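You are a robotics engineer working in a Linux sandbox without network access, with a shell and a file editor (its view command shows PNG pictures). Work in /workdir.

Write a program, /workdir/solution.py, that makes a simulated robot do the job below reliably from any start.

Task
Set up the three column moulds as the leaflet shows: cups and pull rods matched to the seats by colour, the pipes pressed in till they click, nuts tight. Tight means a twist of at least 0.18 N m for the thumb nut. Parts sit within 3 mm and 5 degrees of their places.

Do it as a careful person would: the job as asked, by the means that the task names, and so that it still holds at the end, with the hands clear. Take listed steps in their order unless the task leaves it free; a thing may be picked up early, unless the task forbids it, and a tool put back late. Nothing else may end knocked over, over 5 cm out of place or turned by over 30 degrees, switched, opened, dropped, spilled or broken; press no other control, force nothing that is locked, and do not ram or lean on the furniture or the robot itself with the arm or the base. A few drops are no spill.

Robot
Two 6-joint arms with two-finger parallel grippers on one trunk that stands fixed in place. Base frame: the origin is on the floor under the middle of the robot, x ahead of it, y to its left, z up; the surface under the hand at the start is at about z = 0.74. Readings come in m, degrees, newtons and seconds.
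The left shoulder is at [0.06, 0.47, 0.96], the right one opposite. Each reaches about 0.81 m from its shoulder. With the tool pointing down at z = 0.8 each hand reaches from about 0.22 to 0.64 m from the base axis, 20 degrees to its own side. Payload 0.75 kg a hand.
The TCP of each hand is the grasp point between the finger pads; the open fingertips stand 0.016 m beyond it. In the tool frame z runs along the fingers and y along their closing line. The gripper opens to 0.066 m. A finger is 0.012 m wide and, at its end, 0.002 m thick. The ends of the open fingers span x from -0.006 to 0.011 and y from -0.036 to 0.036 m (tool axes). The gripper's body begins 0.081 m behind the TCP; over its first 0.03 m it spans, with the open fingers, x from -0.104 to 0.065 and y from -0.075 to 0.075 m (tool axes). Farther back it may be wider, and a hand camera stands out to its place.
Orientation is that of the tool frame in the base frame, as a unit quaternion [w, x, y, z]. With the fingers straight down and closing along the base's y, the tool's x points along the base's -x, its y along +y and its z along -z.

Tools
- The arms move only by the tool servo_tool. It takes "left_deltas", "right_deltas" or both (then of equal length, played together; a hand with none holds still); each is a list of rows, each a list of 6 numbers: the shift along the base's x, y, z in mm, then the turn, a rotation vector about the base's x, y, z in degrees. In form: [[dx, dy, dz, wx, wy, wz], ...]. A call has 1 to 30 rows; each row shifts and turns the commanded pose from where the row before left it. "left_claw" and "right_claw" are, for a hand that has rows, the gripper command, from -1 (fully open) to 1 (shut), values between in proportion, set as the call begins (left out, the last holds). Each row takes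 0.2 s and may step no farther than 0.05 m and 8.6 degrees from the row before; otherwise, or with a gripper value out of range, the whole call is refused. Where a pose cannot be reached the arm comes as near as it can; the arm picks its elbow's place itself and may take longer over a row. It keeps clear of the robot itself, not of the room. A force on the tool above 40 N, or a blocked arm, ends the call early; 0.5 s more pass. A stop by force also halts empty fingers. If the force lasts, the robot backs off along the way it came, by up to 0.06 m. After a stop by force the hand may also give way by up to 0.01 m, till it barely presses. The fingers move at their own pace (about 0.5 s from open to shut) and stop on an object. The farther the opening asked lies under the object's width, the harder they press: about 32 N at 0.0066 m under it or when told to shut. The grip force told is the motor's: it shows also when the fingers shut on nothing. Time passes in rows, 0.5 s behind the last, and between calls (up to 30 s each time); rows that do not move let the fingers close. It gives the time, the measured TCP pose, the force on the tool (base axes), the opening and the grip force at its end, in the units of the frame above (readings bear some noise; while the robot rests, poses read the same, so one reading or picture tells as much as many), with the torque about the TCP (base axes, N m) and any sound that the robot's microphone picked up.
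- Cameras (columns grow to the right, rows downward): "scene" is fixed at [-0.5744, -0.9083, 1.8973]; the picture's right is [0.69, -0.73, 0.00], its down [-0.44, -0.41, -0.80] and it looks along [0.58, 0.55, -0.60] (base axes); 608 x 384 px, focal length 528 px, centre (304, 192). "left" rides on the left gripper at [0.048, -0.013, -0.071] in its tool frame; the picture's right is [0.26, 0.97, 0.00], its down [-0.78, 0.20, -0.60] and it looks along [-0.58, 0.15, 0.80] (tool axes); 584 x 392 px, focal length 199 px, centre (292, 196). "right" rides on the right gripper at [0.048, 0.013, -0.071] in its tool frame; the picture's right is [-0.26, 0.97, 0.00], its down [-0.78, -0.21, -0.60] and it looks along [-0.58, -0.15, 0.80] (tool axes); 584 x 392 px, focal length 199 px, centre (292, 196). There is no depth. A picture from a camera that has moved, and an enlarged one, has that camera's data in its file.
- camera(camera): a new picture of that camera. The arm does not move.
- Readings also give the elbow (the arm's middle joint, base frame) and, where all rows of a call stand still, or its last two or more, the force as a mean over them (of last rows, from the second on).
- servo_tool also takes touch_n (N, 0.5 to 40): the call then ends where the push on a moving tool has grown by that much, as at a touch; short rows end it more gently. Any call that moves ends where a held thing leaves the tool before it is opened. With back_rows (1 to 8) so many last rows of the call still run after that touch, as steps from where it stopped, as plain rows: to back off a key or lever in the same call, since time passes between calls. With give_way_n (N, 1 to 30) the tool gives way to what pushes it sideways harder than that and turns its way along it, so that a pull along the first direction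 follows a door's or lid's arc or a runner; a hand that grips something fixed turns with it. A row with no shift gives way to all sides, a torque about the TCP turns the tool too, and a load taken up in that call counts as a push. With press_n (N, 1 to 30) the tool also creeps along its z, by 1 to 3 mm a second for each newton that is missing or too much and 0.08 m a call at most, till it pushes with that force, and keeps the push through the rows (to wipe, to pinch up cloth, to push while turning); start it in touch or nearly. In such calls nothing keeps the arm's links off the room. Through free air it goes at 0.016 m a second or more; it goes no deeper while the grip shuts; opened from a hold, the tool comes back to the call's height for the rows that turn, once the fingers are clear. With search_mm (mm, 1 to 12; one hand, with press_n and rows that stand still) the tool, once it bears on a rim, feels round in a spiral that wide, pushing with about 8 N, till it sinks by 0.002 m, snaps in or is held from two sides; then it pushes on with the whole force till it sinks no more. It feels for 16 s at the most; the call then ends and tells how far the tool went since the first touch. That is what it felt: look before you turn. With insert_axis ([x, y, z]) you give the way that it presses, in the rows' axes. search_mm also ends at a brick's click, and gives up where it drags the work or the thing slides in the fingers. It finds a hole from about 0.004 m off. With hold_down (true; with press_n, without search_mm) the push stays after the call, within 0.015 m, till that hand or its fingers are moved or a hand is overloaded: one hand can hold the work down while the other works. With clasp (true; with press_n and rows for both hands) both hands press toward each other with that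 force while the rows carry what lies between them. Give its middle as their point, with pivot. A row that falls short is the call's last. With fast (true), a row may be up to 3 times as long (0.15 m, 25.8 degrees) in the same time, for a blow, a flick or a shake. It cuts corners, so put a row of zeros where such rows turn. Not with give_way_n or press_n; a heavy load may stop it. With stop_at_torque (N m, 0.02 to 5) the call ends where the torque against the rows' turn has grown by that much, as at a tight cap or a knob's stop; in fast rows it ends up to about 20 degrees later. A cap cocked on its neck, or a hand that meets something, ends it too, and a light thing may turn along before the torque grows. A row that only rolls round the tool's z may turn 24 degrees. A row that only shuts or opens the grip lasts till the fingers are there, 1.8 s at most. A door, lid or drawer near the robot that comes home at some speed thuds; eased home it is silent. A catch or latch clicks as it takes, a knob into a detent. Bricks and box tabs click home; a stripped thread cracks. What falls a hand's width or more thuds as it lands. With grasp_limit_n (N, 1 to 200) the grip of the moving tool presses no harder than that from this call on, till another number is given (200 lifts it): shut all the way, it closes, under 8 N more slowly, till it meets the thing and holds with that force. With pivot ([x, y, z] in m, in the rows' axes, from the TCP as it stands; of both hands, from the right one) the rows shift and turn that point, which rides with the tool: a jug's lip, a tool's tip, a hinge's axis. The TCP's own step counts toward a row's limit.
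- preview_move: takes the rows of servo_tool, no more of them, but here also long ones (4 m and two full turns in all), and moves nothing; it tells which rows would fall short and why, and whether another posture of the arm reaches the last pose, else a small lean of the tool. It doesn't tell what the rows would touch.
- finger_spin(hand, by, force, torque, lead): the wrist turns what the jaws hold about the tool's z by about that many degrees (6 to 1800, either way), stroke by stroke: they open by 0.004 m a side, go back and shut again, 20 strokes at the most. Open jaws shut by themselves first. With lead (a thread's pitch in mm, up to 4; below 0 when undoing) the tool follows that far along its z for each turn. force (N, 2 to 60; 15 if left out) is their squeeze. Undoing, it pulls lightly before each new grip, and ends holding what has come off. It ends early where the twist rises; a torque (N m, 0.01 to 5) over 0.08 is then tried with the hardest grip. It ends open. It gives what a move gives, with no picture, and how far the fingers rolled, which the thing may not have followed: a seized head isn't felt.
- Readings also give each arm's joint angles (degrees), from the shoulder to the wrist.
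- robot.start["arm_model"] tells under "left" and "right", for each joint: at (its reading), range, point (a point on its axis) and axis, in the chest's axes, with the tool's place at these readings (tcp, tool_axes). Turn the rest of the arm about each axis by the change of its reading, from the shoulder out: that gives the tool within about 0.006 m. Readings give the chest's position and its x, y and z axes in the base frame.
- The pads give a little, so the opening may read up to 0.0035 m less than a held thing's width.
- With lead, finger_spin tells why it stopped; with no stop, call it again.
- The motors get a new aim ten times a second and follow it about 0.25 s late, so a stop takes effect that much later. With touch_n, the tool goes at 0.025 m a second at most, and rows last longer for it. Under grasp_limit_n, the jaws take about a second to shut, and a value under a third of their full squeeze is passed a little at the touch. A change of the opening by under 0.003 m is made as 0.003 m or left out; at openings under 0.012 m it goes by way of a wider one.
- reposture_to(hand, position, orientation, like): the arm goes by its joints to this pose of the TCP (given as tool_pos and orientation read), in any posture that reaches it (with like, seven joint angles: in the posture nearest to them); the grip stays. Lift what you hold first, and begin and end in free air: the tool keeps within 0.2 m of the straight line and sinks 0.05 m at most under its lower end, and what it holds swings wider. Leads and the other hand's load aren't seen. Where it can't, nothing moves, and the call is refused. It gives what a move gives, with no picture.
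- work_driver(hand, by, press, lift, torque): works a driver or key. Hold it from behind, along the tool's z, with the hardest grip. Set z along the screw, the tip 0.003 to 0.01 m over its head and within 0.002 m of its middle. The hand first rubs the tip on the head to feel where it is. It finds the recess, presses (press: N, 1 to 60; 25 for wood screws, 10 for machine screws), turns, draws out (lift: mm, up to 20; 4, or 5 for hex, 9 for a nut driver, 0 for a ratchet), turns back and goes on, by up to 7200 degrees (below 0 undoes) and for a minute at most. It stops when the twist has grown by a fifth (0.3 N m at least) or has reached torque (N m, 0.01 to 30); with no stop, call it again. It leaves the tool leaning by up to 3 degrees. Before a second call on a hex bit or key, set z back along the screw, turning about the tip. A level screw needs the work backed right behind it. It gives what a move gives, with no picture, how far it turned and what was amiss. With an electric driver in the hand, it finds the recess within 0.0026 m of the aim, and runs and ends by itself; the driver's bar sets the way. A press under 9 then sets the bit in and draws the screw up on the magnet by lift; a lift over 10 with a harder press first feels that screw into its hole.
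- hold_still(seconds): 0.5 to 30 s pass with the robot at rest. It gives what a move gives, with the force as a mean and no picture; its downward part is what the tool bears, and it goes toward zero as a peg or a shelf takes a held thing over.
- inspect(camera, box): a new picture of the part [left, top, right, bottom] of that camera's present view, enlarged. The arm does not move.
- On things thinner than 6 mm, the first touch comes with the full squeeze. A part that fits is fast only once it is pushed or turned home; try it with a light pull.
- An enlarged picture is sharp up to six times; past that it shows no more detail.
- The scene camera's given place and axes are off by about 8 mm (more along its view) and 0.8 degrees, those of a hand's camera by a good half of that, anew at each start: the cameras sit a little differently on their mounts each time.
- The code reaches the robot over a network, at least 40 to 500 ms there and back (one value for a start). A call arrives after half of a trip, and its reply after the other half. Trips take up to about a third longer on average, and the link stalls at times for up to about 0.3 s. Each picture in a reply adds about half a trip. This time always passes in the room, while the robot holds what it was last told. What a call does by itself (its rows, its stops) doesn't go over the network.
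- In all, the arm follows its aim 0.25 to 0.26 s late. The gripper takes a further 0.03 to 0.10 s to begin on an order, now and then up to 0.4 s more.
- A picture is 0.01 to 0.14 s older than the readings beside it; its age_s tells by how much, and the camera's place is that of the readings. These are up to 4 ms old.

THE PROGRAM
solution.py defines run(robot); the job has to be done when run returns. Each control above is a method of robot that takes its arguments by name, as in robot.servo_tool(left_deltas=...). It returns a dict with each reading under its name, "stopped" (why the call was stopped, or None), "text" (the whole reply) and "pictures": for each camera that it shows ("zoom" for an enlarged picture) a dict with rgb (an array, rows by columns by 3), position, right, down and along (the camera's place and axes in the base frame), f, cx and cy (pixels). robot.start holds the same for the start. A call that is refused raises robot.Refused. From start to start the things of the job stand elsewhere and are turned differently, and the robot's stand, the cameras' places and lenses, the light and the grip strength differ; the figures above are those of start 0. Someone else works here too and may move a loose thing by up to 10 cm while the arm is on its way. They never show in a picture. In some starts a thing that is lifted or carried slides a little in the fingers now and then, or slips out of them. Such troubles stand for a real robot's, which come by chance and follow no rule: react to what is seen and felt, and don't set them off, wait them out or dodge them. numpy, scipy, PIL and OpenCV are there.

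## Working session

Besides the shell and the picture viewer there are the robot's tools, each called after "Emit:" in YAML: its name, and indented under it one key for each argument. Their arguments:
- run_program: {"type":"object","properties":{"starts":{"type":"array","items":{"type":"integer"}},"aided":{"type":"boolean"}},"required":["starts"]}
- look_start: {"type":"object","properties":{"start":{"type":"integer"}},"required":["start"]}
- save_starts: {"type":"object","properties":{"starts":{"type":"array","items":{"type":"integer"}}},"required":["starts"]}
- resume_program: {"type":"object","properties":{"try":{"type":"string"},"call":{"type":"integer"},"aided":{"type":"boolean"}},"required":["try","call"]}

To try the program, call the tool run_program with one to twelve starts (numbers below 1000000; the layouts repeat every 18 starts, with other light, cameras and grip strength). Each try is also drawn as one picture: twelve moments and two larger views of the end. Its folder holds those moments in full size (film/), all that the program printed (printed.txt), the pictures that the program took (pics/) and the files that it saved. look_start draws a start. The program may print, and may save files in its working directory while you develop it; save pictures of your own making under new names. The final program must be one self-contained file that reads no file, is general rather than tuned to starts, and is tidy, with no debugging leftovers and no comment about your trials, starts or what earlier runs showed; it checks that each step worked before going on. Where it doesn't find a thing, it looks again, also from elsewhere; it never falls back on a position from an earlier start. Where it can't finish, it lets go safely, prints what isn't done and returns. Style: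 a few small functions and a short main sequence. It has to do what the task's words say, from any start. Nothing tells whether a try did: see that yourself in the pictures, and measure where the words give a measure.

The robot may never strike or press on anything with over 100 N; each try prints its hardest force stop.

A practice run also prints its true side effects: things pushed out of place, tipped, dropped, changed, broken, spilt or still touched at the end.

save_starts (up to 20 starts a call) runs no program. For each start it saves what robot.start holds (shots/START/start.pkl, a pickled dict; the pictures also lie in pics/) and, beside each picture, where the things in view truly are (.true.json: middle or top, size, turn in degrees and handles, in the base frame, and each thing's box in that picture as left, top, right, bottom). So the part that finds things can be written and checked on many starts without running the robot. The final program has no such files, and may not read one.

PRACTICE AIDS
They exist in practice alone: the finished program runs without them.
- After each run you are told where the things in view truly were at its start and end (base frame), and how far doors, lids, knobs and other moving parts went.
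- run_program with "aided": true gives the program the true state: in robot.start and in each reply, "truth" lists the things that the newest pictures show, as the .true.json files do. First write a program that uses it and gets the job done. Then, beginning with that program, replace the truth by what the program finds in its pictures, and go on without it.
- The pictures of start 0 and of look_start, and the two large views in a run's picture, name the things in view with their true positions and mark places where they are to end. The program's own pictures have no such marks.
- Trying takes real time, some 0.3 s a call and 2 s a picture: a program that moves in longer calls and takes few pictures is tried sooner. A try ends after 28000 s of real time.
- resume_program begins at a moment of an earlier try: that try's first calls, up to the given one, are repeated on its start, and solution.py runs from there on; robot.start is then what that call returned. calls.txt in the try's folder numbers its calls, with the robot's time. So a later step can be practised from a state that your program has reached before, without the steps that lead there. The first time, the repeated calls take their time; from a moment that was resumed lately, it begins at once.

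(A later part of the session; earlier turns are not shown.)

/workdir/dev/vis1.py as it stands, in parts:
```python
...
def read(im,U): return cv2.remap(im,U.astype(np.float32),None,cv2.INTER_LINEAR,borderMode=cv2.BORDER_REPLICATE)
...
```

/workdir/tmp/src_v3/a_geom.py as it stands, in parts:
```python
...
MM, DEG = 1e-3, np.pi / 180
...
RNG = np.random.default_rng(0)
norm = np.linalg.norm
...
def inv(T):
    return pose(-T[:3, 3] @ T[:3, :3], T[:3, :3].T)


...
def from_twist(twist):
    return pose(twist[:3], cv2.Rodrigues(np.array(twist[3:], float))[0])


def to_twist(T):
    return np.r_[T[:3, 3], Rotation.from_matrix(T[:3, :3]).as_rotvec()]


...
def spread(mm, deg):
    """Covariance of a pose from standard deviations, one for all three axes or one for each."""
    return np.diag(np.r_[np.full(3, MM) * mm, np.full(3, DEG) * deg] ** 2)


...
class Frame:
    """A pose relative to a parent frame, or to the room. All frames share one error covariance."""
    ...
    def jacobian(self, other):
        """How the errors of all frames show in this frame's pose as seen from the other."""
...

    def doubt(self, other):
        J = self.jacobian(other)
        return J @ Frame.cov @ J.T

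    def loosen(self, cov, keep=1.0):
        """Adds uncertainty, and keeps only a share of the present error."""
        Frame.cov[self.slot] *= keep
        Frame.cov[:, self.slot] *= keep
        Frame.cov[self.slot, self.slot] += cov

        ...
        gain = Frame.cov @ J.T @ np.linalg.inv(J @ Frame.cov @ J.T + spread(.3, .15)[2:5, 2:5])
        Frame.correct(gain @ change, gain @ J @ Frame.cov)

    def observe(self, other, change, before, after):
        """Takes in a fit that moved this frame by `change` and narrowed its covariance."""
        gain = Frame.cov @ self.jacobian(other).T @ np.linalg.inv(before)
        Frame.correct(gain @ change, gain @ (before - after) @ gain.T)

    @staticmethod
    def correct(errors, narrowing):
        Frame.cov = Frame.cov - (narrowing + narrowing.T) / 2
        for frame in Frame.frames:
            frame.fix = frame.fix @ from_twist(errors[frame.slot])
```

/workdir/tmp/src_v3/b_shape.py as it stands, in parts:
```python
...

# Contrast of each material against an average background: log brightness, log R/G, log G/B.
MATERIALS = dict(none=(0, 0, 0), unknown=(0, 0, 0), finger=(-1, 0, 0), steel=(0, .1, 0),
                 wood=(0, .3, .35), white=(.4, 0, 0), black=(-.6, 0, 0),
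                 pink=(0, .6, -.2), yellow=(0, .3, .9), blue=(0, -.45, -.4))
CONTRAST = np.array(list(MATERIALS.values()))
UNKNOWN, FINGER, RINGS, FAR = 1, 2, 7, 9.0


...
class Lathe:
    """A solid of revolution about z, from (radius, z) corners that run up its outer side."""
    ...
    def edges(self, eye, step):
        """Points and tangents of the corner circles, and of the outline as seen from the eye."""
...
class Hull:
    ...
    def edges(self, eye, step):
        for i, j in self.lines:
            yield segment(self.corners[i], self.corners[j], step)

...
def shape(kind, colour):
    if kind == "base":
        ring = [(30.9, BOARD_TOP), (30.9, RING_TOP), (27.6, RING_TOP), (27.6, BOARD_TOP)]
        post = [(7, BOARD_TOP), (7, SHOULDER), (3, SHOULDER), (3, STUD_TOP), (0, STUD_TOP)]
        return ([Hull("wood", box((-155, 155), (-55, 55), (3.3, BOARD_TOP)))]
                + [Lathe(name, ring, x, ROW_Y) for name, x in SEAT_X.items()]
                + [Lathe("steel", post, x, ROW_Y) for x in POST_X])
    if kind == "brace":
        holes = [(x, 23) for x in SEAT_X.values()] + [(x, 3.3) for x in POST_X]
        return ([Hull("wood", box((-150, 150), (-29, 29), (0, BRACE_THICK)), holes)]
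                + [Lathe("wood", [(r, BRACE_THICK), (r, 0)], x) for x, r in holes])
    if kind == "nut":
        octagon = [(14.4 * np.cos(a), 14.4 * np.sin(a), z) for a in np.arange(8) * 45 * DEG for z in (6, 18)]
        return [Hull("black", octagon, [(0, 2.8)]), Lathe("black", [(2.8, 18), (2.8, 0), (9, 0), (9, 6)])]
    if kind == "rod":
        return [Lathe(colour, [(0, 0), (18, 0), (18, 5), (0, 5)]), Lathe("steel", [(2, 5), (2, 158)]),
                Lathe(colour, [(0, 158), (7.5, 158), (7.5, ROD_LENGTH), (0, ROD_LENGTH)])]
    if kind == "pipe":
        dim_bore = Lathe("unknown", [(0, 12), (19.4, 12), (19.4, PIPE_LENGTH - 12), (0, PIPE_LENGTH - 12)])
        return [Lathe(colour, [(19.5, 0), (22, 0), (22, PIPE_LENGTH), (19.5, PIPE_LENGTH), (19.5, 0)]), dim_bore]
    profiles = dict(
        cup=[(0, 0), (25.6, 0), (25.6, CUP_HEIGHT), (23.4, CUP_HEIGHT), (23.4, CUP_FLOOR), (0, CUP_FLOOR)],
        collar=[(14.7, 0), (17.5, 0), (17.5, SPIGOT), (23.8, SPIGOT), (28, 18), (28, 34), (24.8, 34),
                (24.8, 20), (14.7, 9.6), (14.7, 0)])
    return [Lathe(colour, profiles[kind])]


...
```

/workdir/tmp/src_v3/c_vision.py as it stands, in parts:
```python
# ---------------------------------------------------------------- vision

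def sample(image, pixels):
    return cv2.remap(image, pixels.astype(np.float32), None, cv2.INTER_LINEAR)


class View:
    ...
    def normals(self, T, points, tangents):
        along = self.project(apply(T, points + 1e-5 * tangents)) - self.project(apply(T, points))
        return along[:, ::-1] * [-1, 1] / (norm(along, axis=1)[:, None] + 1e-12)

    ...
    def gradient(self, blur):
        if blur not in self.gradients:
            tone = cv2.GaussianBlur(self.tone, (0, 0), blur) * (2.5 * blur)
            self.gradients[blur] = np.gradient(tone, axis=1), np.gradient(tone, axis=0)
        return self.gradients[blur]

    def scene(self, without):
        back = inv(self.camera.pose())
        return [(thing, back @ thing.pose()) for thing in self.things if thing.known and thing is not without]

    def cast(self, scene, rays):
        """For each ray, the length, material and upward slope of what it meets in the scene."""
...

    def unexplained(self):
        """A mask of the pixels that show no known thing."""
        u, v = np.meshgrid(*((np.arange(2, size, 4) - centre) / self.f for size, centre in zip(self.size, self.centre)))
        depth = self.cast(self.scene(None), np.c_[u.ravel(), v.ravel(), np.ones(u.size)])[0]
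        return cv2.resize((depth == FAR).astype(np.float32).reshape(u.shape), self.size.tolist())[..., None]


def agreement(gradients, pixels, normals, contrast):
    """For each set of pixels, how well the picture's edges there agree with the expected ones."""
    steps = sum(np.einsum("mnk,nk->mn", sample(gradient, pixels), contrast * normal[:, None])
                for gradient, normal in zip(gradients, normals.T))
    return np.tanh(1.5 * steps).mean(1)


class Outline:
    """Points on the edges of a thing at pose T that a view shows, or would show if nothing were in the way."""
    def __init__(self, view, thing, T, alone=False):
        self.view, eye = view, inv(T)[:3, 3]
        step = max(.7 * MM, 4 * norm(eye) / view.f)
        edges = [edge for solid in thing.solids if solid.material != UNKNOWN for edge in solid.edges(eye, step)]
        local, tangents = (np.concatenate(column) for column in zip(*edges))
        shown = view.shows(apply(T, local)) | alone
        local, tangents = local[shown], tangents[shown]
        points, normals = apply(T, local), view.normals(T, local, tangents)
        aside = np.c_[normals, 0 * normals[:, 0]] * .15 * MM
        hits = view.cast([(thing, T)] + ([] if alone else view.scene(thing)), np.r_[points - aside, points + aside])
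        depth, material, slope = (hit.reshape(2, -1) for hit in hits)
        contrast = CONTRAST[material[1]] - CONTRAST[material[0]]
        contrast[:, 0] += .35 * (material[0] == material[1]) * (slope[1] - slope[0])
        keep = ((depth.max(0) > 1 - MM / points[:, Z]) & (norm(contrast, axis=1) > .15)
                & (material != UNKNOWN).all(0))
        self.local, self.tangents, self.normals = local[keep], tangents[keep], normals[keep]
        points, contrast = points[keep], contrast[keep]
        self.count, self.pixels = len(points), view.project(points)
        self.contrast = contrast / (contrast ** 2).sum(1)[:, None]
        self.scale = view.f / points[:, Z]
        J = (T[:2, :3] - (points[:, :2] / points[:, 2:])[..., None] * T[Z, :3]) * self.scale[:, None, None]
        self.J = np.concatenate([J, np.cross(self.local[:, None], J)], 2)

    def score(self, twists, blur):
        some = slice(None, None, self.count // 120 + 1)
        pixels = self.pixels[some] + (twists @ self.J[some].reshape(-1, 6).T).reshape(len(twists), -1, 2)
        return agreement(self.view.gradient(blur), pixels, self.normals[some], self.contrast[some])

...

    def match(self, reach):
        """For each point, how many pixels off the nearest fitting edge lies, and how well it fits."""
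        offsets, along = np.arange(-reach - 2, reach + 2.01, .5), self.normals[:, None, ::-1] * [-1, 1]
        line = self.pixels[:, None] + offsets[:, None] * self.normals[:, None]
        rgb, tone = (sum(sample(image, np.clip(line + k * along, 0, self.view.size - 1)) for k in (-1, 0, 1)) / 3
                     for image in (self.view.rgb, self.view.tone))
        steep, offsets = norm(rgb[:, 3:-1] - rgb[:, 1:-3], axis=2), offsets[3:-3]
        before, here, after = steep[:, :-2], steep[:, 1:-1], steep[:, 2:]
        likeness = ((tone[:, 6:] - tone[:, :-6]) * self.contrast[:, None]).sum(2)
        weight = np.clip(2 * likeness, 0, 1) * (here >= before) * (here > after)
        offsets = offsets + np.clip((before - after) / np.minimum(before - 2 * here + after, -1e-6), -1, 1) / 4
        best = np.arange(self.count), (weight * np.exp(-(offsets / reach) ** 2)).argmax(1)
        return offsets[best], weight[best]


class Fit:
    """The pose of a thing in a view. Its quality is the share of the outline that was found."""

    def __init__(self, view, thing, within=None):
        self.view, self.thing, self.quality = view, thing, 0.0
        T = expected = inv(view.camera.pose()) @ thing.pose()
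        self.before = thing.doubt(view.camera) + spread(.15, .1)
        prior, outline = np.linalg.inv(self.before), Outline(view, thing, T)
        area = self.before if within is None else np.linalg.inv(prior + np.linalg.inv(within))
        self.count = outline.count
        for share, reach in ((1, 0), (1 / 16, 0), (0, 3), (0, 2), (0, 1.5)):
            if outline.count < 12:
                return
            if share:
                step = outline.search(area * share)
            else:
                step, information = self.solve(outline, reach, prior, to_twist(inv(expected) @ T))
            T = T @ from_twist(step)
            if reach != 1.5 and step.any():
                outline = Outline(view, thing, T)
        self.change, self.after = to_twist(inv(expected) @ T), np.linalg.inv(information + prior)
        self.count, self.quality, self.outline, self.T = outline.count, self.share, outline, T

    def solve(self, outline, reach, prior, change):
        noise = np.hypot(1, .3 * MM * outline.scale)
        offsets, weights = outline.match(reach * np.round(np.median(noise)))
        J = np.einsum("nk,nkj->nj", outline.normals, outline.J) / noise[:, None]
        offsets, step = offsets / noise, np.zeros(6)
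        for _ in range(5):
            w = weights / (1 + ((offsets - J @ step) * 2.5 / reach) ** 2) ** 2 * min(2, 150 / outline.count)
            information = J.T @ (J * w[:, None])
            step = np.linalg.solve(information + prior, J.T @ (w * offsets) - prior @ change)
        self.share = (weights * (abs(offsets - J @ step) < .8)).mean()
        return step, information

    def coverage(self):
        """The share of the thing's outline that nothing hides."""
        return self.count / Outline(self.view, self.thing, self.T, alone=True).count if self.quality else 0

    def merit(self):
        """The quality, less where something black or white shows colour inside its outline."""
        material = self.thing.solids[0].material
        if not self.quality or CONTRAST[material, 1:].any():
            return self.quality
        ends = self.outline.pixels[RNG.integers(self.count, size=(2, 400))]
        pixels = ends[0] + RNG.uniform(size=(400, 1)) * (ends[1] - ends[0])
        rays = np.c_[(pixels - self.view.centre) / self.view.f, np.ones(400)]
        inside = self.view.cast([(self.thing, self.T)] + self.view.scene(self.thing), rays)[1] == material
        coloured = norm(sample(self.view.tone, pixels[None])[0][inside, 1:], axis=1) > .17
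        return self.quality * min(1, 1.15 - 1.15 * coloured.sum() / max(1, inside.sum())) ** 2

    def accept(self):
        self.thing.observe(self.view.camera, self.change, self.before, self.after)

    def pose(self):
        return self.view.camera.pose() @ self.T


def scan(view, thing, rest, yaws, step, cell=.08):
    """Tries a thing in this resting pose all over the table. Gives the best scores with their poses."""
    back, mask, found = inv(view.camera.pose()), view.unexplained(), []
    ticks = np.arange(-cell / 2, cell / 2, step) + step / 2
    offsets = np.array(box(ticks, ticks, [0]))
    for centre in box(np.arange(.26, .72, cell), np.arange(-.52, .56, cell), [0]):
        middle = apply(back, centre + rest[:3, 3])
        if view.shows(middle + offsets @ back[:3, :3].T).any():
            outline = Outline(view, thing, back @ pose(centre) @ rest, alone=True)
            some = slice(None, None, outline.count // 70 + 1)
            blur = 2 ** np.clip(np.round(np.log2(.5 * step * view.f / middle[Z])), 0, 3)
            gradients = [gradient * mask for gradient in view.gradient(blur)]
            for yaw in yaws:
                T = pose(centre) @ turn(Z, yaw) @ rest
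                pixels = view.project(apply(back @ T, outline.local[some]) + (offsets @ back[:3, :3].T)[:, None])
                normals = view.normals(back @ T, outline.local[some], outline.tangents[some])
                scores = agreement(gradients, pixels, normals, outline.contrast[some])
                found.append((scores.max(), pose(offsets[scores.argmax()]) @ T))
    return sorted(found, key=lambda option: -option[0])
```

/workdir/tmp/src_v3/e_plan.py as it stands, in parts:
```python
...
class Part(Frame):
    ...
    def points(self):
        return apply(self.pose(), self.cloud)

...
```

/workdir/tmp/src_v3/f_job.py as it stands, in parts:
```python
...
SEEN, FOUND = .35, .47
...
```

```bash
cd /workdir; python3 - <<'E'
import re
s=open('src/c_vision.py').read()
a=s.index('    def score(self, twists, blur):'); b=s.index('    def match(self, reach):')
s=s[:a]+'''    def score(self, twists, root):
        """How well the picture shows the outline after each of these small motions, drawn with this spread."""
        width = np.sqrt(((self.J @ root) ** 2).sum((1, 2)).mean())
        blur = 2 ** np.clip(np.round(np.log2(width / 4)), 0, 3)
        some = slice(None, None, self.count // 120 + 1)
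        pixels = self.pixels[some] + (twists @ self.J[some].reshape(-1, 6).T).reshape(len(twists), -1, 2)
        return agreement(self.view.gradient(blur), pixels, self.normals[some], self.contrast[some]), width

'''+s[b:]
s=s.replace('''        points, contrast = points[keep], contrast[keep]
''','''        points, contrast = points[keep], contrast[keep]
        self.outward = np.clip(20 * (depth[1] - depth[0]), -1, 1)[keep]
''')
a=s.index('class Fit:'); b=s.index('def scan(')
s=s[:a]+'''class Fit:
    """The pose of a thing in one or two views. Its quality is the share of the outline that was found."""

    def __init__(self, views, thing, within=None):
        self.thing, self.quality = thing, 0.0
        outlines = [Outline(view, thing, inv(view.camera.pose()) @ thing.pose()) for view in views]
        self.outlines = [outline for outline in outlines if outline.count >= 12]
        self.count = sum(outline.count for outline in self.outlines)
        if not self.count:
            return
        starts = [inv(outline.T) for outline in self.outlines]
        self.J = np.concatenate([thing.jacobian(outline.view.camera) for outline in self.outlines])
        self.before = self.J @ Frame.cov @ self.J.T + block_diag(*[spread(.15, .1)] * len(starts))
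        prior, self.change = np.linalg.inv(self.before), np.zeros(len(self.J))
        area = self.before if within is None else np.linalg.inv(prior + np.linalg.inv(within))
        for share, reach in ((1, 0), (1 / 16, 0), (0, 3), (0, 2), (0, 1.5)):
            if min(outline.count for outline in self.outlines) < 6:
                return
            steps, found = (self.search(area * share), 0) if share else self.solve(reach, prior)
            poses = [outline.T @ from_twist(step) for outline, step in zip(self.outlines, steps.reshape(-1, 6))]
            self.change = np.concatenate([to_twist(start @ T) for start, T in zip(starts, poses)])
            if reach != 1.5 and steps.any():
                self.outlines = [Outline(outline.view, thing, T) for outline, T in zip(self.outlines, poses)]
        self.quality = found

    def average(self, values):
        return np.average(values, 0, [min(outline.count, 100) for outline in self.outlines])

    def search(self, cov, swarm=400):
        """The best small motion within the covariance, by a swarm of guesses that closes in."""
        root, n = np.linalg.cholesky(cov), len(cov)
        guesses, step = np.r_[np.zeros((1, n)), RNG.normal(size=(2 * swarm, n)) * 1.2], 1.0
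        while True:
            scores, widths = zip(*(outline.score(guesses @ rows.T, rows * step)
                                   for outline, rows in zip(self.outlines, root.reshape(-1, 6, n))))
            if max(widths) < 1:
                return root @ guesses[0]
            best = guesses[np.argsort(.002 * (guesses ** 2).sum(1) - self.average(scores))[:swarm // 20]]
            step *= .6
            jumps = RNG.normal(size=(swarm, n)) * RNG.uniform(.2, .9, (swarm, 1)) * step
            guesses = np.r_[best, np.repeat(best, 20, 0) + jumps]

    def solve(self, reach, prior):
        """Robust least squares on the nearest edges. Each view may show the outline a little too wide or narrow."""
        n, columns = len(prior), []
        for outline in self.outlines:
            noise = np.hypot(1, .3 * MM * outline.scale)
            offsets, weights = outline.match(reach * np.round(np.median(noise)))
            columns.append((np.einsum("nk,nkj->nj", outline.normals, outline.J) / noise[:, None],
                            (outline.outward / noise)[:, None], offsets / noise, weights,
                            np.full(outline.count, min(2, 150 / outline.count))))
        moves, swells, *rest = zip(*columns)
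        J, (offsets, weights, worth) = np.c_[block_diag(*moves), block_diag(*swells)], map(np.concatenate, rest)
        prior, change = block_diag(prior, np.eye(n // 6) / SWELL ** 2), np.r_[self.change, np.zeros(n // 6)]
        step = np.zeros(len(prior))
        for _ in range(5):
            w = weights * worth / (1 + ((offsets - J @ step) * 2.5 / reach) ** 2) ** 2
            cov = np.linalg.inv(J.T @ (J * w[:, None]) + prior)
            step = cov @ (J.T @ (w * offsets) - prior @ change)
        self.after = cov[:n, :n]
        self.swell = step[n:]
        return step[:n], np.average(weights * (abs(offsets - J @ step) < .8), weights=worth)

    def accept(self):
        Frame.observe(self.J, self.change, self.before, self.after)

    def pose(self):
        return self.thing.pose() @ from_twist(self.change[:6])

    def coverage(self):
        """The share of the thing's outline that nothing hides in the first view."""
        outline = self.outlines[0]
        return outline.count / Outline(outline.view, self.thing, outline.T, alone=True).count

    def merit(self):
        """The quality, less where something black or white shows colour inside its outline."""
        material = self.thing.solids[0].material
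        if not self.quality or CONTRAST[material, 1:].any():
            return self.quality
        outline, view = self.outlines[0], self.outlines[0].view
        ends = outline.pixels[RNG.integers(outline.count, size=(2, 400))]
        pixels = ends[0] + RNG.uniform(size=(400, 1)) * (ends[1] - ends[0])
        rays = np.c_[(pixels - view.centre) / view.f, np.ones(400)]
        inside = view.cast([(self.thing, outline.T)] + view.scene(self.thing), rays)[1] == material
        coloured = norm(sample(view.tone, pixels[None])[0][inside, 1:], axis=1) > .17
        return self.quality * min(1, 1.15 - 1.15 * coloured.sum() / max(1, inside.sum())) ** 2


'''+s[b:]
s=s.replace("self.view, eye = view, inv(T)[:3, 3]","self.view, self.T, eye = view, T, inv(T)[:3, 3]")
s=s.replace("# ---------------------------------------------------------------- vision\n","# ---------------------------------------------------------------- vision\n\nSWELL = .3\n\n")
open('src/c_vision.py','w').write(s)
s=open('src/a_geom.py').read()
a=s.index('    def doubt(self'); b=s.index('    def loosen(')
s=s[:a]+s[b:]
a=s.index('    def observe(self'); b=s.index('    @staticmethod\n    def correct')
s=s[:a]+'''    @staticmethod
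    def observe(J, change, before, after):
        """Takes in a fit that moved these relative poses by `change` and narrowed their covariance."""
        gain = Frame.cov @ J.T @ np.linalg.inv(before)
        Frame.correct(gain @ change, gain @ (before - after) @ gain.T)

'''+s[b:]
open('src/a_geom.py','w').write(s)
E
cat tmp/det.py tmp/sets.py
```

```text
exec(open('/workdir/tmp/sets.py').read())
def note(*w): OUT.append((w[1],w[2],w[3],w[4]))
for st in map(int,sys.argv[1:]):
    b,views,truth=load(st);OUT=[];t0=time.time()
    for side,p in views:
        view=show(b,side,p);lost=[p for p in b.parts if not p.known]
        for part in lost:
            if (b.base.known or part is b.base) and not [t for t in lost[:lost.index(part)] if t.name==part.name and not t.known]: spot(view,part,False)
    print(st,len(views),'missing',[p.name for p in b.parts if not p.known],'false',[(p.name,p.middle()) for p in b.parts if p.known and dist(p,p.middle(),truth)>.028],'low',[(o[0],round(o[1],2)) for o in OUT if o[1]<.52],'%.0fs'%(time.time()-t0))
import sys,json,pickle,time,os,glob
os.chdir('/workdir/tmp');exec(open('/workdir/solution.py').read())
np.set_printoptions(suppress=True,linewidth=200,precision=2)
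class R: Refused=Exception
def load(st):
    Frame.frames,Frame.cov=[],np.zeros((0,0));r=R();views=[]
    truth=json.load(open(f'/workdir/shots/{st%18}/pics/000_scene.true.json'))['things']
    if st>=18:
        D=pickle.load(open(f'/workdir/runs/020_start{st}/sur.pkl','rb'));r.start=D['start'];views=[D['views'][i][:2] for i in (3,0,1,2)]
    else:
        r.start=pickle.load(open(f'/workdir/shots/{st}/start.pkl','rb'));d=f'/workdir/runs/021_start{st}'
        log=open(d+'/log.txt').read().split('== put_cup')[0];sides=[l.split()[2] for l in log.splitlines() if l.startswith('   look')][2:]
        for side,f in zip(sides,[f for f in sorted(glob.glob(d+'/pics/*.png')) if '/000_' not in f]):
            p=json.load(open(f[:-3]+'json'));p['rgb']=cv2.imread(f)[...,::-1]
            if 'zoom' in f: views.append((side,p))
    return Bench(r),views,truth
def show(b,side,p):
    arm=b.arms[side=='right'];arm.sense(camera_pose(p)@inv(arm.camera.nominal),.066)
    o=b.other(arm);o.sense(shift(.25,.5*(1 if side=='right' else -1),1.1)@turn(Y,np.pi),.066)
    return b.look(arm,b.parts,picture=p)
def dist(part,c,truth):
    return min([norm(t['centre']-c) for t in truth if part.kind in t['name'].split()[-1] and (part.colour not in SEAT_X or part.colour in t['name'])]+[1])
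```

```bash
cd /workdir; python3 - <<'E'
s=open('src/c_vision.py').read()
a=s.index('    def score(self, twists, root):'); b=s.index('    def match(self, reach):')
s=s[:a]+'''    def width(self, root):
        """How many pixels it moves under motions of this spread."""
        return np.sqrt(((self.J @ root) ** 2).sum((1, 2)).mean())

    def score(self, guesses, root, step):
        """How well the picture shows it after each of the motions `root @ guess`, which lie `step` apart."""
        blur = 2 ** np.clip(np.round(np.log2(self.width(root) * step / 4)), 0, 3)
        some = slice(None, None, self.count // 120 + 1)
        moves = guesses @ (self.J[some].reshape(-1, 6) @ root).T
        pixels = self.pixels[some] + moves.reshape(len(guesses), -1, 2)
        return agreement(self.view.gradient(blur), pixels, self.normals[some], self.contrast[some])

'''+s[b:]
a=s.index('    def average(self'); b=s.index('    def solve(self')
s=s[:a]+'''    def search(self, cov, swarm=400):
        """The best small motion within the covariance, by a swarm of guesses that closes in."""
        root, n = np.linalg.cholesky(cov), len(cov)
        pairs = list(zip(self.outlines, root.reshape(-1, 6, n)))
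        width = max(outline.width(rows) for outline, rows in pairs)
        guesses, step = np.r_[np.zeros((1, n)), RNG.normal(size=(2 * swarm, n)) * 1.2], 1.0
        while width * step > 1:
            score = np.average([outline.score(guesses, rows, step) for outline, rows in pairs], 0,
                               [min(outline.count, 75) for outline in self.outlines])
            best, step = guesses[np.argsort(.002 * (guesses ** 2).sum(1) - score)[:swarm // 20]], step * .6
            jumps = RNG.normal(size=(swarm, n)) * RNG.uniform(.2, .9, (swarm, 1)) * step
            guesses = np.r_[best, np.repeat(best, 20, 0) + jumps]
        return root @ guesses[0]

'''+s[b:]
s=s.replace('''    def unexplained(self):
        """A mask of the pixels that show no known thing."""
        u, v = np.meshgrid(*((np.arange(2, size, 4) - centre) / self.f for size, centre in zip(self.size, self.centre)))
        depth = self.cast(self.scene(None), np.c_[u.ravel(), v.ravel(), np.ones(u.size)])[0]
        return cv2.resize((depth == FAR).astype(np.float32).reshape(u.shape), self.size.tolist())[..., None]
''','''    def showing(self, materials):
        """A mask of the pixels where one of these materials is expected."""
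        u, v = np.meshgrid(*((np.arange(2, size, 4) - centre) / self.f for size, centre in zip(self.size, self.centre)))
        material = self.cast(self.scene(None), np.c_[u.ravel(), v.ravel(), np.ones(u.size)])[1]
        mask = np.isin(material, materials).astype(np.float32).reshape(u.shape)
        return cv2.resize(mask, self.size.tolist())[..., None]
''')
s=s.replace('''def scan(view, thing, rest, yaws, step, cell=.08):
    """Tries a thing in this resting pose all over the table. Gives the best scores with their poses."""
    back, mask, found = inv(view.camera.pose()), view.unexplained(), []
''','''def track(views, thing):
    """Fits a known thing to these views, with more leeway if it seems to have moved, and takes the fit in."""
    fit = Fit(views, thing)
    for mm in (3, 10):
        if fit.count > 25 and fit.quality < .55:
            before = Frame.cov.copy()
            thing.stir(mm)
            wider = Fit(views, thing)
            if wider.quality > max(fit.quality + .15, FOUND):
                fit = wider
            else:
                Frame.cov = before
    if fit.quality > SEEN:
        fit.accept()
    return fit


def scan(view, mask, thing, rest, yaws, cell=.08):
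    """Tries a thing in this resting pose all over the table. Gives the best scores with their poses."""
    back, step, found = inv(view.camera.pose()), (3.2 if len(yaws) == 1 else 7) * MM, []
''')
s=s.replace("SWELL = .3\n","SWELL = .3\nSEEN, FOUND = .35, .47\n")
open('src/c_vision.py','w').write(s)

s=open('src/b_shape.py').read()
s=s.replace('''# Contrast of each material against an average background: log brightness, log R/G, log G/B.
MATERIALS = dict(none=(0, 0, 0), unknown=(0, 0, 0), finger=(-1, 0, 0), steel=(0, .1, 0),
                 wood=(0, .3, .35), white=(.4, 0, 0), black=(-.6, 0, 0),
                 pink=(0, .6, -.2), yellow=(0, .3, .9), blue=(0, -.45, -.4))
CONTRAST = np.array(list(MATERIALS.values()))
UNKNOWN, FINGER, RINGS, FAR = 1, 2, 7, 9.0
''','''# The look of each material, and of an average background: log brightness, log R/G, log G/B.
MATERIALS = dict(background=(0, -.2, 0), unknown=(0, 0, 0), finger=(-1, 0, 0), wood=(0, .3, .35),
                 steel=(0, .1, 0), wire=(-.3, .1, 0), white=(.4, 0, 0), black=(-.6, 0, 0),
                 pink=(0, .6, -.2), yellow=(0, .3, .9), blue=(0, -.45, -.4))
CONTRAST = np.array(list(MATERIALS.values()))
BACKGROUND, UNKNOWN, FINGER, WOOD, RINGS, FAR = 0, 1, 2, 3, 8, 9.0
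''')
s=s.replace('Lathe("steel", [(2, 5), (2, 158)])','Lathe("wire", [(2, 5), (2, 158)])')
open('src/b_shape.py','w').write(s)
E
grep -n "octagon" src/b_shape.py
```

```text
115:        octagon = [(14.4 * np.cos(a), 14.4 * np.sin(a), z) for a in np.arange(8) * 45 * DEG for z in (6, 18)]
116:        return [Hull("black", octagon, [(0, 2.8)]), Lathe("black", [(2.8, 18), (2.8, 0), (9, 0), (9, 6)])]
```

```bash
cd /workdir; ls; wc -l src/*; cat build
```

```text
__pycache__
build
dev
lg
log.txt
pics
runs
shots
solution.py
src
start0
tmp
vw
  147 src/a_geom.py
  140 src/b_shape.py
  253 src/c_vision.py
  179 src/d_arm.py
  155 src/e_plan.py
  316 src/f_job.py
  251 src/g_job.py
   67 src/y_dev.py
   67 src/z_exp.py
   76 src/z_exp2.py
   38 src/z_hyst.py
    8 src/z_sur.py
 1697 total
#!/bin/bash
# ./build [files]: concatenates the sources into solution.py
cd /workdir/src; { echo 'import os; os.environ["OMP_NUM_THREADS"]=os.environ["OPENBLAS_NUM_THREADS"]="1"'; cat [a-x]_*.py "$@"; } > ../solution.py; python3 -m py_compile ../solution.py
```

```bash
cd /workdir; cat src/a_geom.py src/b_shape.py
```

```text
"""Sets up the three column moulds: cups, pipes, brace, thumb nuts, pull rods and collars.

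Parts are found by fitting edge models to the hand cameras' pictures. One Kalman filter holds the
poses of all parts together with the errors of the arms and cameras, so every picture also
calibrates the robot. Lengths are in metres and angles in radians, but shapes are given in mm.
"""
import cv2
import numpy as np
from scipy.linalg import block_diag
from scipy.spatial import ConvexHull
from scipy.spatial.transform import Rotation

MM, DEG = 1e-3, np.pi / 180
X, Y, Z = 0, 1, 2
TABLE, TRAY = 0.740, 0.744
RNG = np.random.default_rng(0)
norm = np.linalg.norm


class Trouble(Exception):
    """A step did not work."""


# ---------------------------------------------------------------- poses

def pose(position=(0, 0, 0), axes=np.eye(3)):
    T = np.eye(4)
    T[:3, :3], T[:3, 3] = axes, position
    return T


def shift(x=0, y=0, z=0):
    return pose((x, y, z))


def turn(axis, angle):
    T, i, j = np.eye(4), (axis + 1) % 3, (axis + 2) % 3
    T[i, i] = T[j, j] = np.cos(angle)
    T[j, i] = np.sin(angle)
    T[i, j] = -T[j, i]
    return T


def inv(T):
    return pose(-T[:3, 3] @ T[:3, :3], T[:3, :3].T)


def apply(T, points):
    return points @ T[:3, :3].T + T[:3, 3]


def from_twist(twist):
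    return pose(twist[:3], cv2.Rodrigues(np.array(twist[3:], float))[0])


def to_twist(T):
    return np.r_[T[:3, 3], Rotation.from_matrix(T[:3, :3]).as_rotvec()]


def adjoint(T):
    A = np.zeros((6, 6))
    x, y, z = T[:3, 3]
    A[:3, :3] = A[3:, 3:] = T[:3, :3]
    A[:3, 3:] = np.array([[0, -z, y], [z, 0, -x], [-y, x, 0]]) @ T[:3, :3]
    return A


def spread(mm, deg):
    """Covariance of a pose from standard deviations, one for all three axes or one for each."""
    return np.diag(np.r_[np.full(3, MM) * mm, np.full(3, DEG) * deg] ** 2)


def about(T, cov):
    """A covariance that is given for a frame at pose T, as it holds for the origin."""
    return adjoint(T) @ cov @ adjoint(T).T


def tilt(T):
    return np.arccos(np.clip(T[Z, Z], -1, 1))


def heading(T):
    return np.arctan2(T[Y, X], T[X, X])


class Frame:
    """A pose relative to a parent frame, or to the room. All frames share one error covariance."""
    frames, cov = [], np.zeros((0, 0))

    def __init__(self, parent, nominal, cov):
        self.parent, self.nominal, self.fix = parent, nominal, np.eye(4)
        self.slot = slice(len(Frame.cov), len(Frame.cov) + 6)
        Frame.frames.append(self)
        Frame.cov = block_diag(Frame.cov, cov)

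    def pose(self):
        T = self.nominal @ self.fix
        return self.parent.pose() @ T if self.parent else T

    def jacobian(self, other):
        """How the errors of all frames show in this frame's pose as seen from the other."""
        J, back = np.zeros((6, len(Frame.cov))), inv(self.pose())
        for frame, sign in ((self, 1), (other, -1)):
            while frame:
                J[:, frame.slot] += sign * adjoint(back @ frame.pose())
                frame = frame.parent
        return J

    def loosen(self, cov, keep=1.0):
        """Adds uncertainty, and keeps only a share of the present error."""
        Frame.cov[self.slot] *= keep
        Frame.cov[:, self.slot] *= keep
        Frame.cov[self.slot, self.slot] += cov

    def put(self, parent, nominal, cov):
        self.parent, self.nominal, self.fix = parent, nominal, np.eye(4)
        self.loosen(cov, keep=0)

    def attach(self, parent, cov):
        """Changes the parent and keeps the pose."""
        A = np.eye(len(Frame.cov))
        A[self.slot] = self.jacobian(parent)
        Frame.cov = A @ (Frame.cov + Frame.cov.T) @ A.T / 2
        T = inv(parent.pose()) @ self.pose() if parent else self.pose()
        self.parent, self.nominal, self.fix = parent, T, np.eye(4)
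        self.loosen(cov)

    def stand(self, level):
        """Takes in that this frame stands upright on the xy plane of that pose."""
        J, T = self.jacobian(self.parent)[2:5], inv(level) @ self.pose()
        change = to_twist(inv(T) @ shift(*T[:2, 3]) @ turn(Z, heading(T)))[2:5]
        gain = Frame.cov @ J.T @ np.linalg.inv(J @ Frame.cov @ J.T + spread(.3, .15)[2:5, 2:5])
        Frame.correct(gain @ change, gain @ J @ Frame.cov)

    @staticmethod
    def observe(J, change, before, after):
        """Takes in a fit that moved these relative poses by `change` and narrowed their covariance."""
        gain = Frame.cov @ J.T @ np.linalg.inv(before)
        Frame.correct(gain @ change, gain @ (before - after) @ gain.T)

    @staticmethod
    def correct(errors, narrowing):
        Frame.cov = Frame.cov - (narrowing + narrowing.T) / 2
        for frame in Frame.frames:
            frame.fix = frame.fix @ from_twist(errors[frame.slot])


# ---------------------------------------------------------------- shapes

# The look of each material, and of an average background: log brightness, log R/G, log G/B.
MATERIALS = dict(background=(0, -.2, 0), unknown=(0, 0, 0), finger=(-1, 0, 0), wood=(0, .3, .35),
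                 steel=(0, .1, 0), wire=(-.3, .1, 0), white=(.4, 0, 0), black=(-.6, 0, 0),
                 pink=(0, .6, -.2), yellow=(0, .3, .9), blue=(0, -.45, -.4))
CONTRAST = np.array(list(MATERIALS.values()))
BACKGROUND, UNKNOWN, FINGER, WOOD, RINGS, FAR = 0, 1, 2, 3, 8, 9.0


def segment(a, b, step):
    length = norm(b - a)
    n = max(2, int(length / step))
    return a + np.outer((np.arange(n) + .5) / n, b - a), np.tile((b - a) / length, (n, 1))


class Lathe:
    """A solid of revolution about z, from (radius, z) corners that run up its outer side."""

    def __init__(self, material, profile, x=0, y=0):
        self.material = list(MATERIALS).index(material)
        self.profile, self.origin = np.array(profile) * MM, np.array([x, y, 0]) * MM
        r, z = self.profile.T
        self.centre = self.origin + [0, 0, (z.min() + z.max()) / 2]
        self.half = np.array([r.max(), np.ptp(z) / 2])
        self.radius = norm(self.half)

    def edges(self, eye, step):
        """Points and tangents of the corner circles, and of the outline as seen from the eye."""
        eye = eye - self.origin
        for r, z in np.unique(self.profile[self.profile[:, 0] > 0], axis=0):
            a = np.linspace(0, 2 * np.pi, max(12, int(2 * np.pi * r / step)), endpoint=False)
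            cos, sin = np.cos(a), np.sin(a)
            yield self.origin + np.c_[r * cos, r * sin, 0 * a + z], np.c_[-sin, cos, 0 * a]
        for (r0, z0), (r1, z1) in zip(self.profile, self.profile[1:]):
            cos = (r0 + (r1 - r0) / (z1 - z0) * (eye[Z] - z0)) / norm(eye[:2]) if z1 > z0 else 1
            for side in (-1, 1) if abs(cos) < 1 else ():
                a = np.arctan2(eye[Y], eye[X]) + side * np.arccos(cos)
                ends = [self.origin + [r * np.cos(a), r * np.sin(a), z] for r, z in ((r0, z0), (r1, z1))]
                yield segment(*ends, step)

    def cast(self, eye, rays):
        """Where each ray first hits, in ray lengths, and the z part of the normal there."""
        eye, (dx, dy, dz) = eye - self.origin, rays.T
        (r0, z0), (r1, z1) = self.profile[:-1].T[..., None], self.profile[1:].T[..., None]
        flat = z0 == z1
        slope = (r1 - r0) / np.where(flat, 1, z1 - z0)
        r = r0 + slope * (eye[Z] - z0)
        a = dx * dx + dy * dy - (slope * dz) ** 2
        b = dx * eye[X] + dy * eye[Y] - slope * r * dz
        root = np.sqrt(b * b - a * (eye[:2] @ eye[:2] - r * r))
        t = np.where(flat, (z0 - eye[Z]) / dz, (-b - np.sign(z1 - z0) * root) / a)
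        r, z = np.hypot(eye[X] + t * dx, eye[Y] + t * dy), eye[Z] + t * dz
        t = np.where((np.where(flat, (r - r0) * (r - r1), (z - z0) * (z - z1)) < 0) & (t > 0), t, FAR)
        return t.min(0), ((r0 - r1) / np.hypot(r1 - r0, z1 - z0))[t.argmin(0), 0]

    def distance(self, points):
        d = points - self.centre
        return np.maximum(np.hypot(d[:, X], d[:, Y]) - self.half[0], abs(d[:, Z]) - self.half[1])


class Hull:
    """A convex solid, with (x, radius) holes along z."""

    def __init__(self, material, corners, holes=()):
        self.material = list(MATERIALS).index(material)
        self.corners, self.holes = np.array(corners) * MM, np.reshape(holes, (-1, 2)) * MM
        self.centre = self.corners.mean(0)
        self.radius = norm(self.corners - self.centre, axis=1).max()
        self.planes = np.unique(ConvexHull(self.corners).equations.round(7), axis=0)
        on = abs(self.corners @ self.planes[:, :3].T + self.planes[:, 3]) < 1e-5
        self.lines = [(i, j) for i in range(len(on)) for j in range(i) if (on[i] & on[j]).sum() > 1]

    def edges(self, eye, step):
        for i, j in self.lines:
            yield segment(self.corners[i], self.corners[j], step)

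    def cast(self, eye, rays):
        along = self.planes[:, :3] @ rays.T
        t = -(self.planes @ np.r_[eye, 1])[:, None] / along
        entries = np.where(along < 0, t, -FAR)
        near = entries.max(0)
        hit = (near > 0) & (near < np.where(along > 0, t, FAR).min(0))
        for x, r in self.holes:
            hit &= np.hypot(eye[X] + near * rays[:, X] - x, eye[Y] + near * rays[:, Y]) > r
        return np.where(hit, near, FAR), self.planes[entries.argmax(0), Z]

    def distance(self, points):
        return (points @ self.planes[:, :3].T + self.planes[:, 3]).max(1)


def box(xs, ys, zs):
    return [(x, y, z) for x in xs for y in ys for z in zs]


SEAT_X = dict(pink=-72, yellow=0, blue=72)
POST_X, ROW_Y = (-137, 137), 3
BOARD_TOP, SEAT_FLOOR, RING_TOP, SHOULDER, STUD_TOP = 23, 24.5, 31, 105, 127
CUP_FLOOR, PIPE_STOP, CUP_HEIGHT, PIPE_LENGTH, ROD_LENGTH = 2.2, 3.7, 24, 120, 178
BRACE_THICK, SPIGOT, PITCH = 10, 10, 1


def shape(kind, colour):
    if kind == "base":
        ring = [(30.9, BOARD_TOP), (30.9, RING_TOP), (27.6, RING_TOP), (27.6, BOARD_TOP)]
        post = [(7, BOARD_TOP), (7, SHOULDER), (3, SHOULDER), (3, STUD_TOP), (0, STUD_TOP)]
        return ([Hull("wood", box((-155, 155), (-55, 55), (3.3, BOARD_TOP)))]
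                + [Lathe(name, ring, x, ROW_Y) for name, x in SEAT_X.items()]
                + [Lathe("steel", post, x, ROW_Y) for x in POST_X])
    if kind == "brace":
        holes = [(x, 23) for x in SEAT_X.values()] + [(x, 3.3) for x in POST_X]
        return ([Hull("wood", box((-150, 150), (-29, 29), (0, BRACE_THICK)), holes)]
                + [Lathe("wood", [(r, BRACE_THICK), (r, 0)], x) for x, r in holes])
    if kind == "nut":
        octagon = [(14.4 * np.cos(a), 14.4 * np.sin(a), z) for a in np.arange(8) * 45 * DEG for z in (6, 18)]
        return [Hull("black", octagon, [(0, 2.8)]), Lathe("black", [(2.8, 18), (2.8, 0), (9, 0), (9, 6)])]
    if kind == "rod":
        return [Lathe(colour, [(0, 0), (18, 0), (18, 5), (0, 5)]), Lathe("wire", [(2, 5), (2, 158)]),
                Lathe(colour, [(0, 158), (7.5, 158), (7.5, ROD_LENGTH), (0, ROD_LENGTH)])]
    if kind == "pipe":
        dim_bore = Lathe("unknown", [(0, 12), (19.4, 12), (19.4, PIPE_LENGTH - 12), (0, PIPE_LENGTH - 12)])
        return [Lathe(colour, [(19.5, 0), (22, 0), (22, PIPE_LENGTH), (19.5, PIPE_LENGTH), (19.5, 0)]), dim_bore]
    profiles = dict(
        cup=[(0, 0), (25.6, 0), (25.6, CUP_HEIGHT), (23.4, CUP_HEIGHT), (23.4, CUP_FLOOR), (0, CUP_FLOOR)],
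        collar=[(14.7, 0), (17.5, 0), (17.5, SPIGOT), (23.8, SPIGOT), (28, 18), (28, 34), (24.8, 34),
                (24.8, 20), (14.7, 9.6), (14.7, 0)])
    return [Lathe(colour, profiles[kind])]


BODY = Hull("unknown", box((-104, 65), (-30, 30), (-81, -240)) + box((-35, 35), (-75, 75), (-81, -240)))


def hand_shape(opening):
    """A hand in the tool frame: the fingertips, whose outline is known, and masks for the rest."""
    tip = box((-1.4, 8.3), (0, 2.2), [16]) + box((-16.8, 17.7), (4.1, 20), [-28])
    rest = box((-12, 19), (2, 20), [-13]) + box((-20, 33), (2, 34), [-36]) + box((-30, 26), (4, 44), [-80])
    return [Hull(material, [(x, side * (y + opening / MM / 2), z) for x, y, z in corners])
            for material, corners in (("finger", tip), ("unknown", rest)) for side in (-1, 1)] + [BODY]
```

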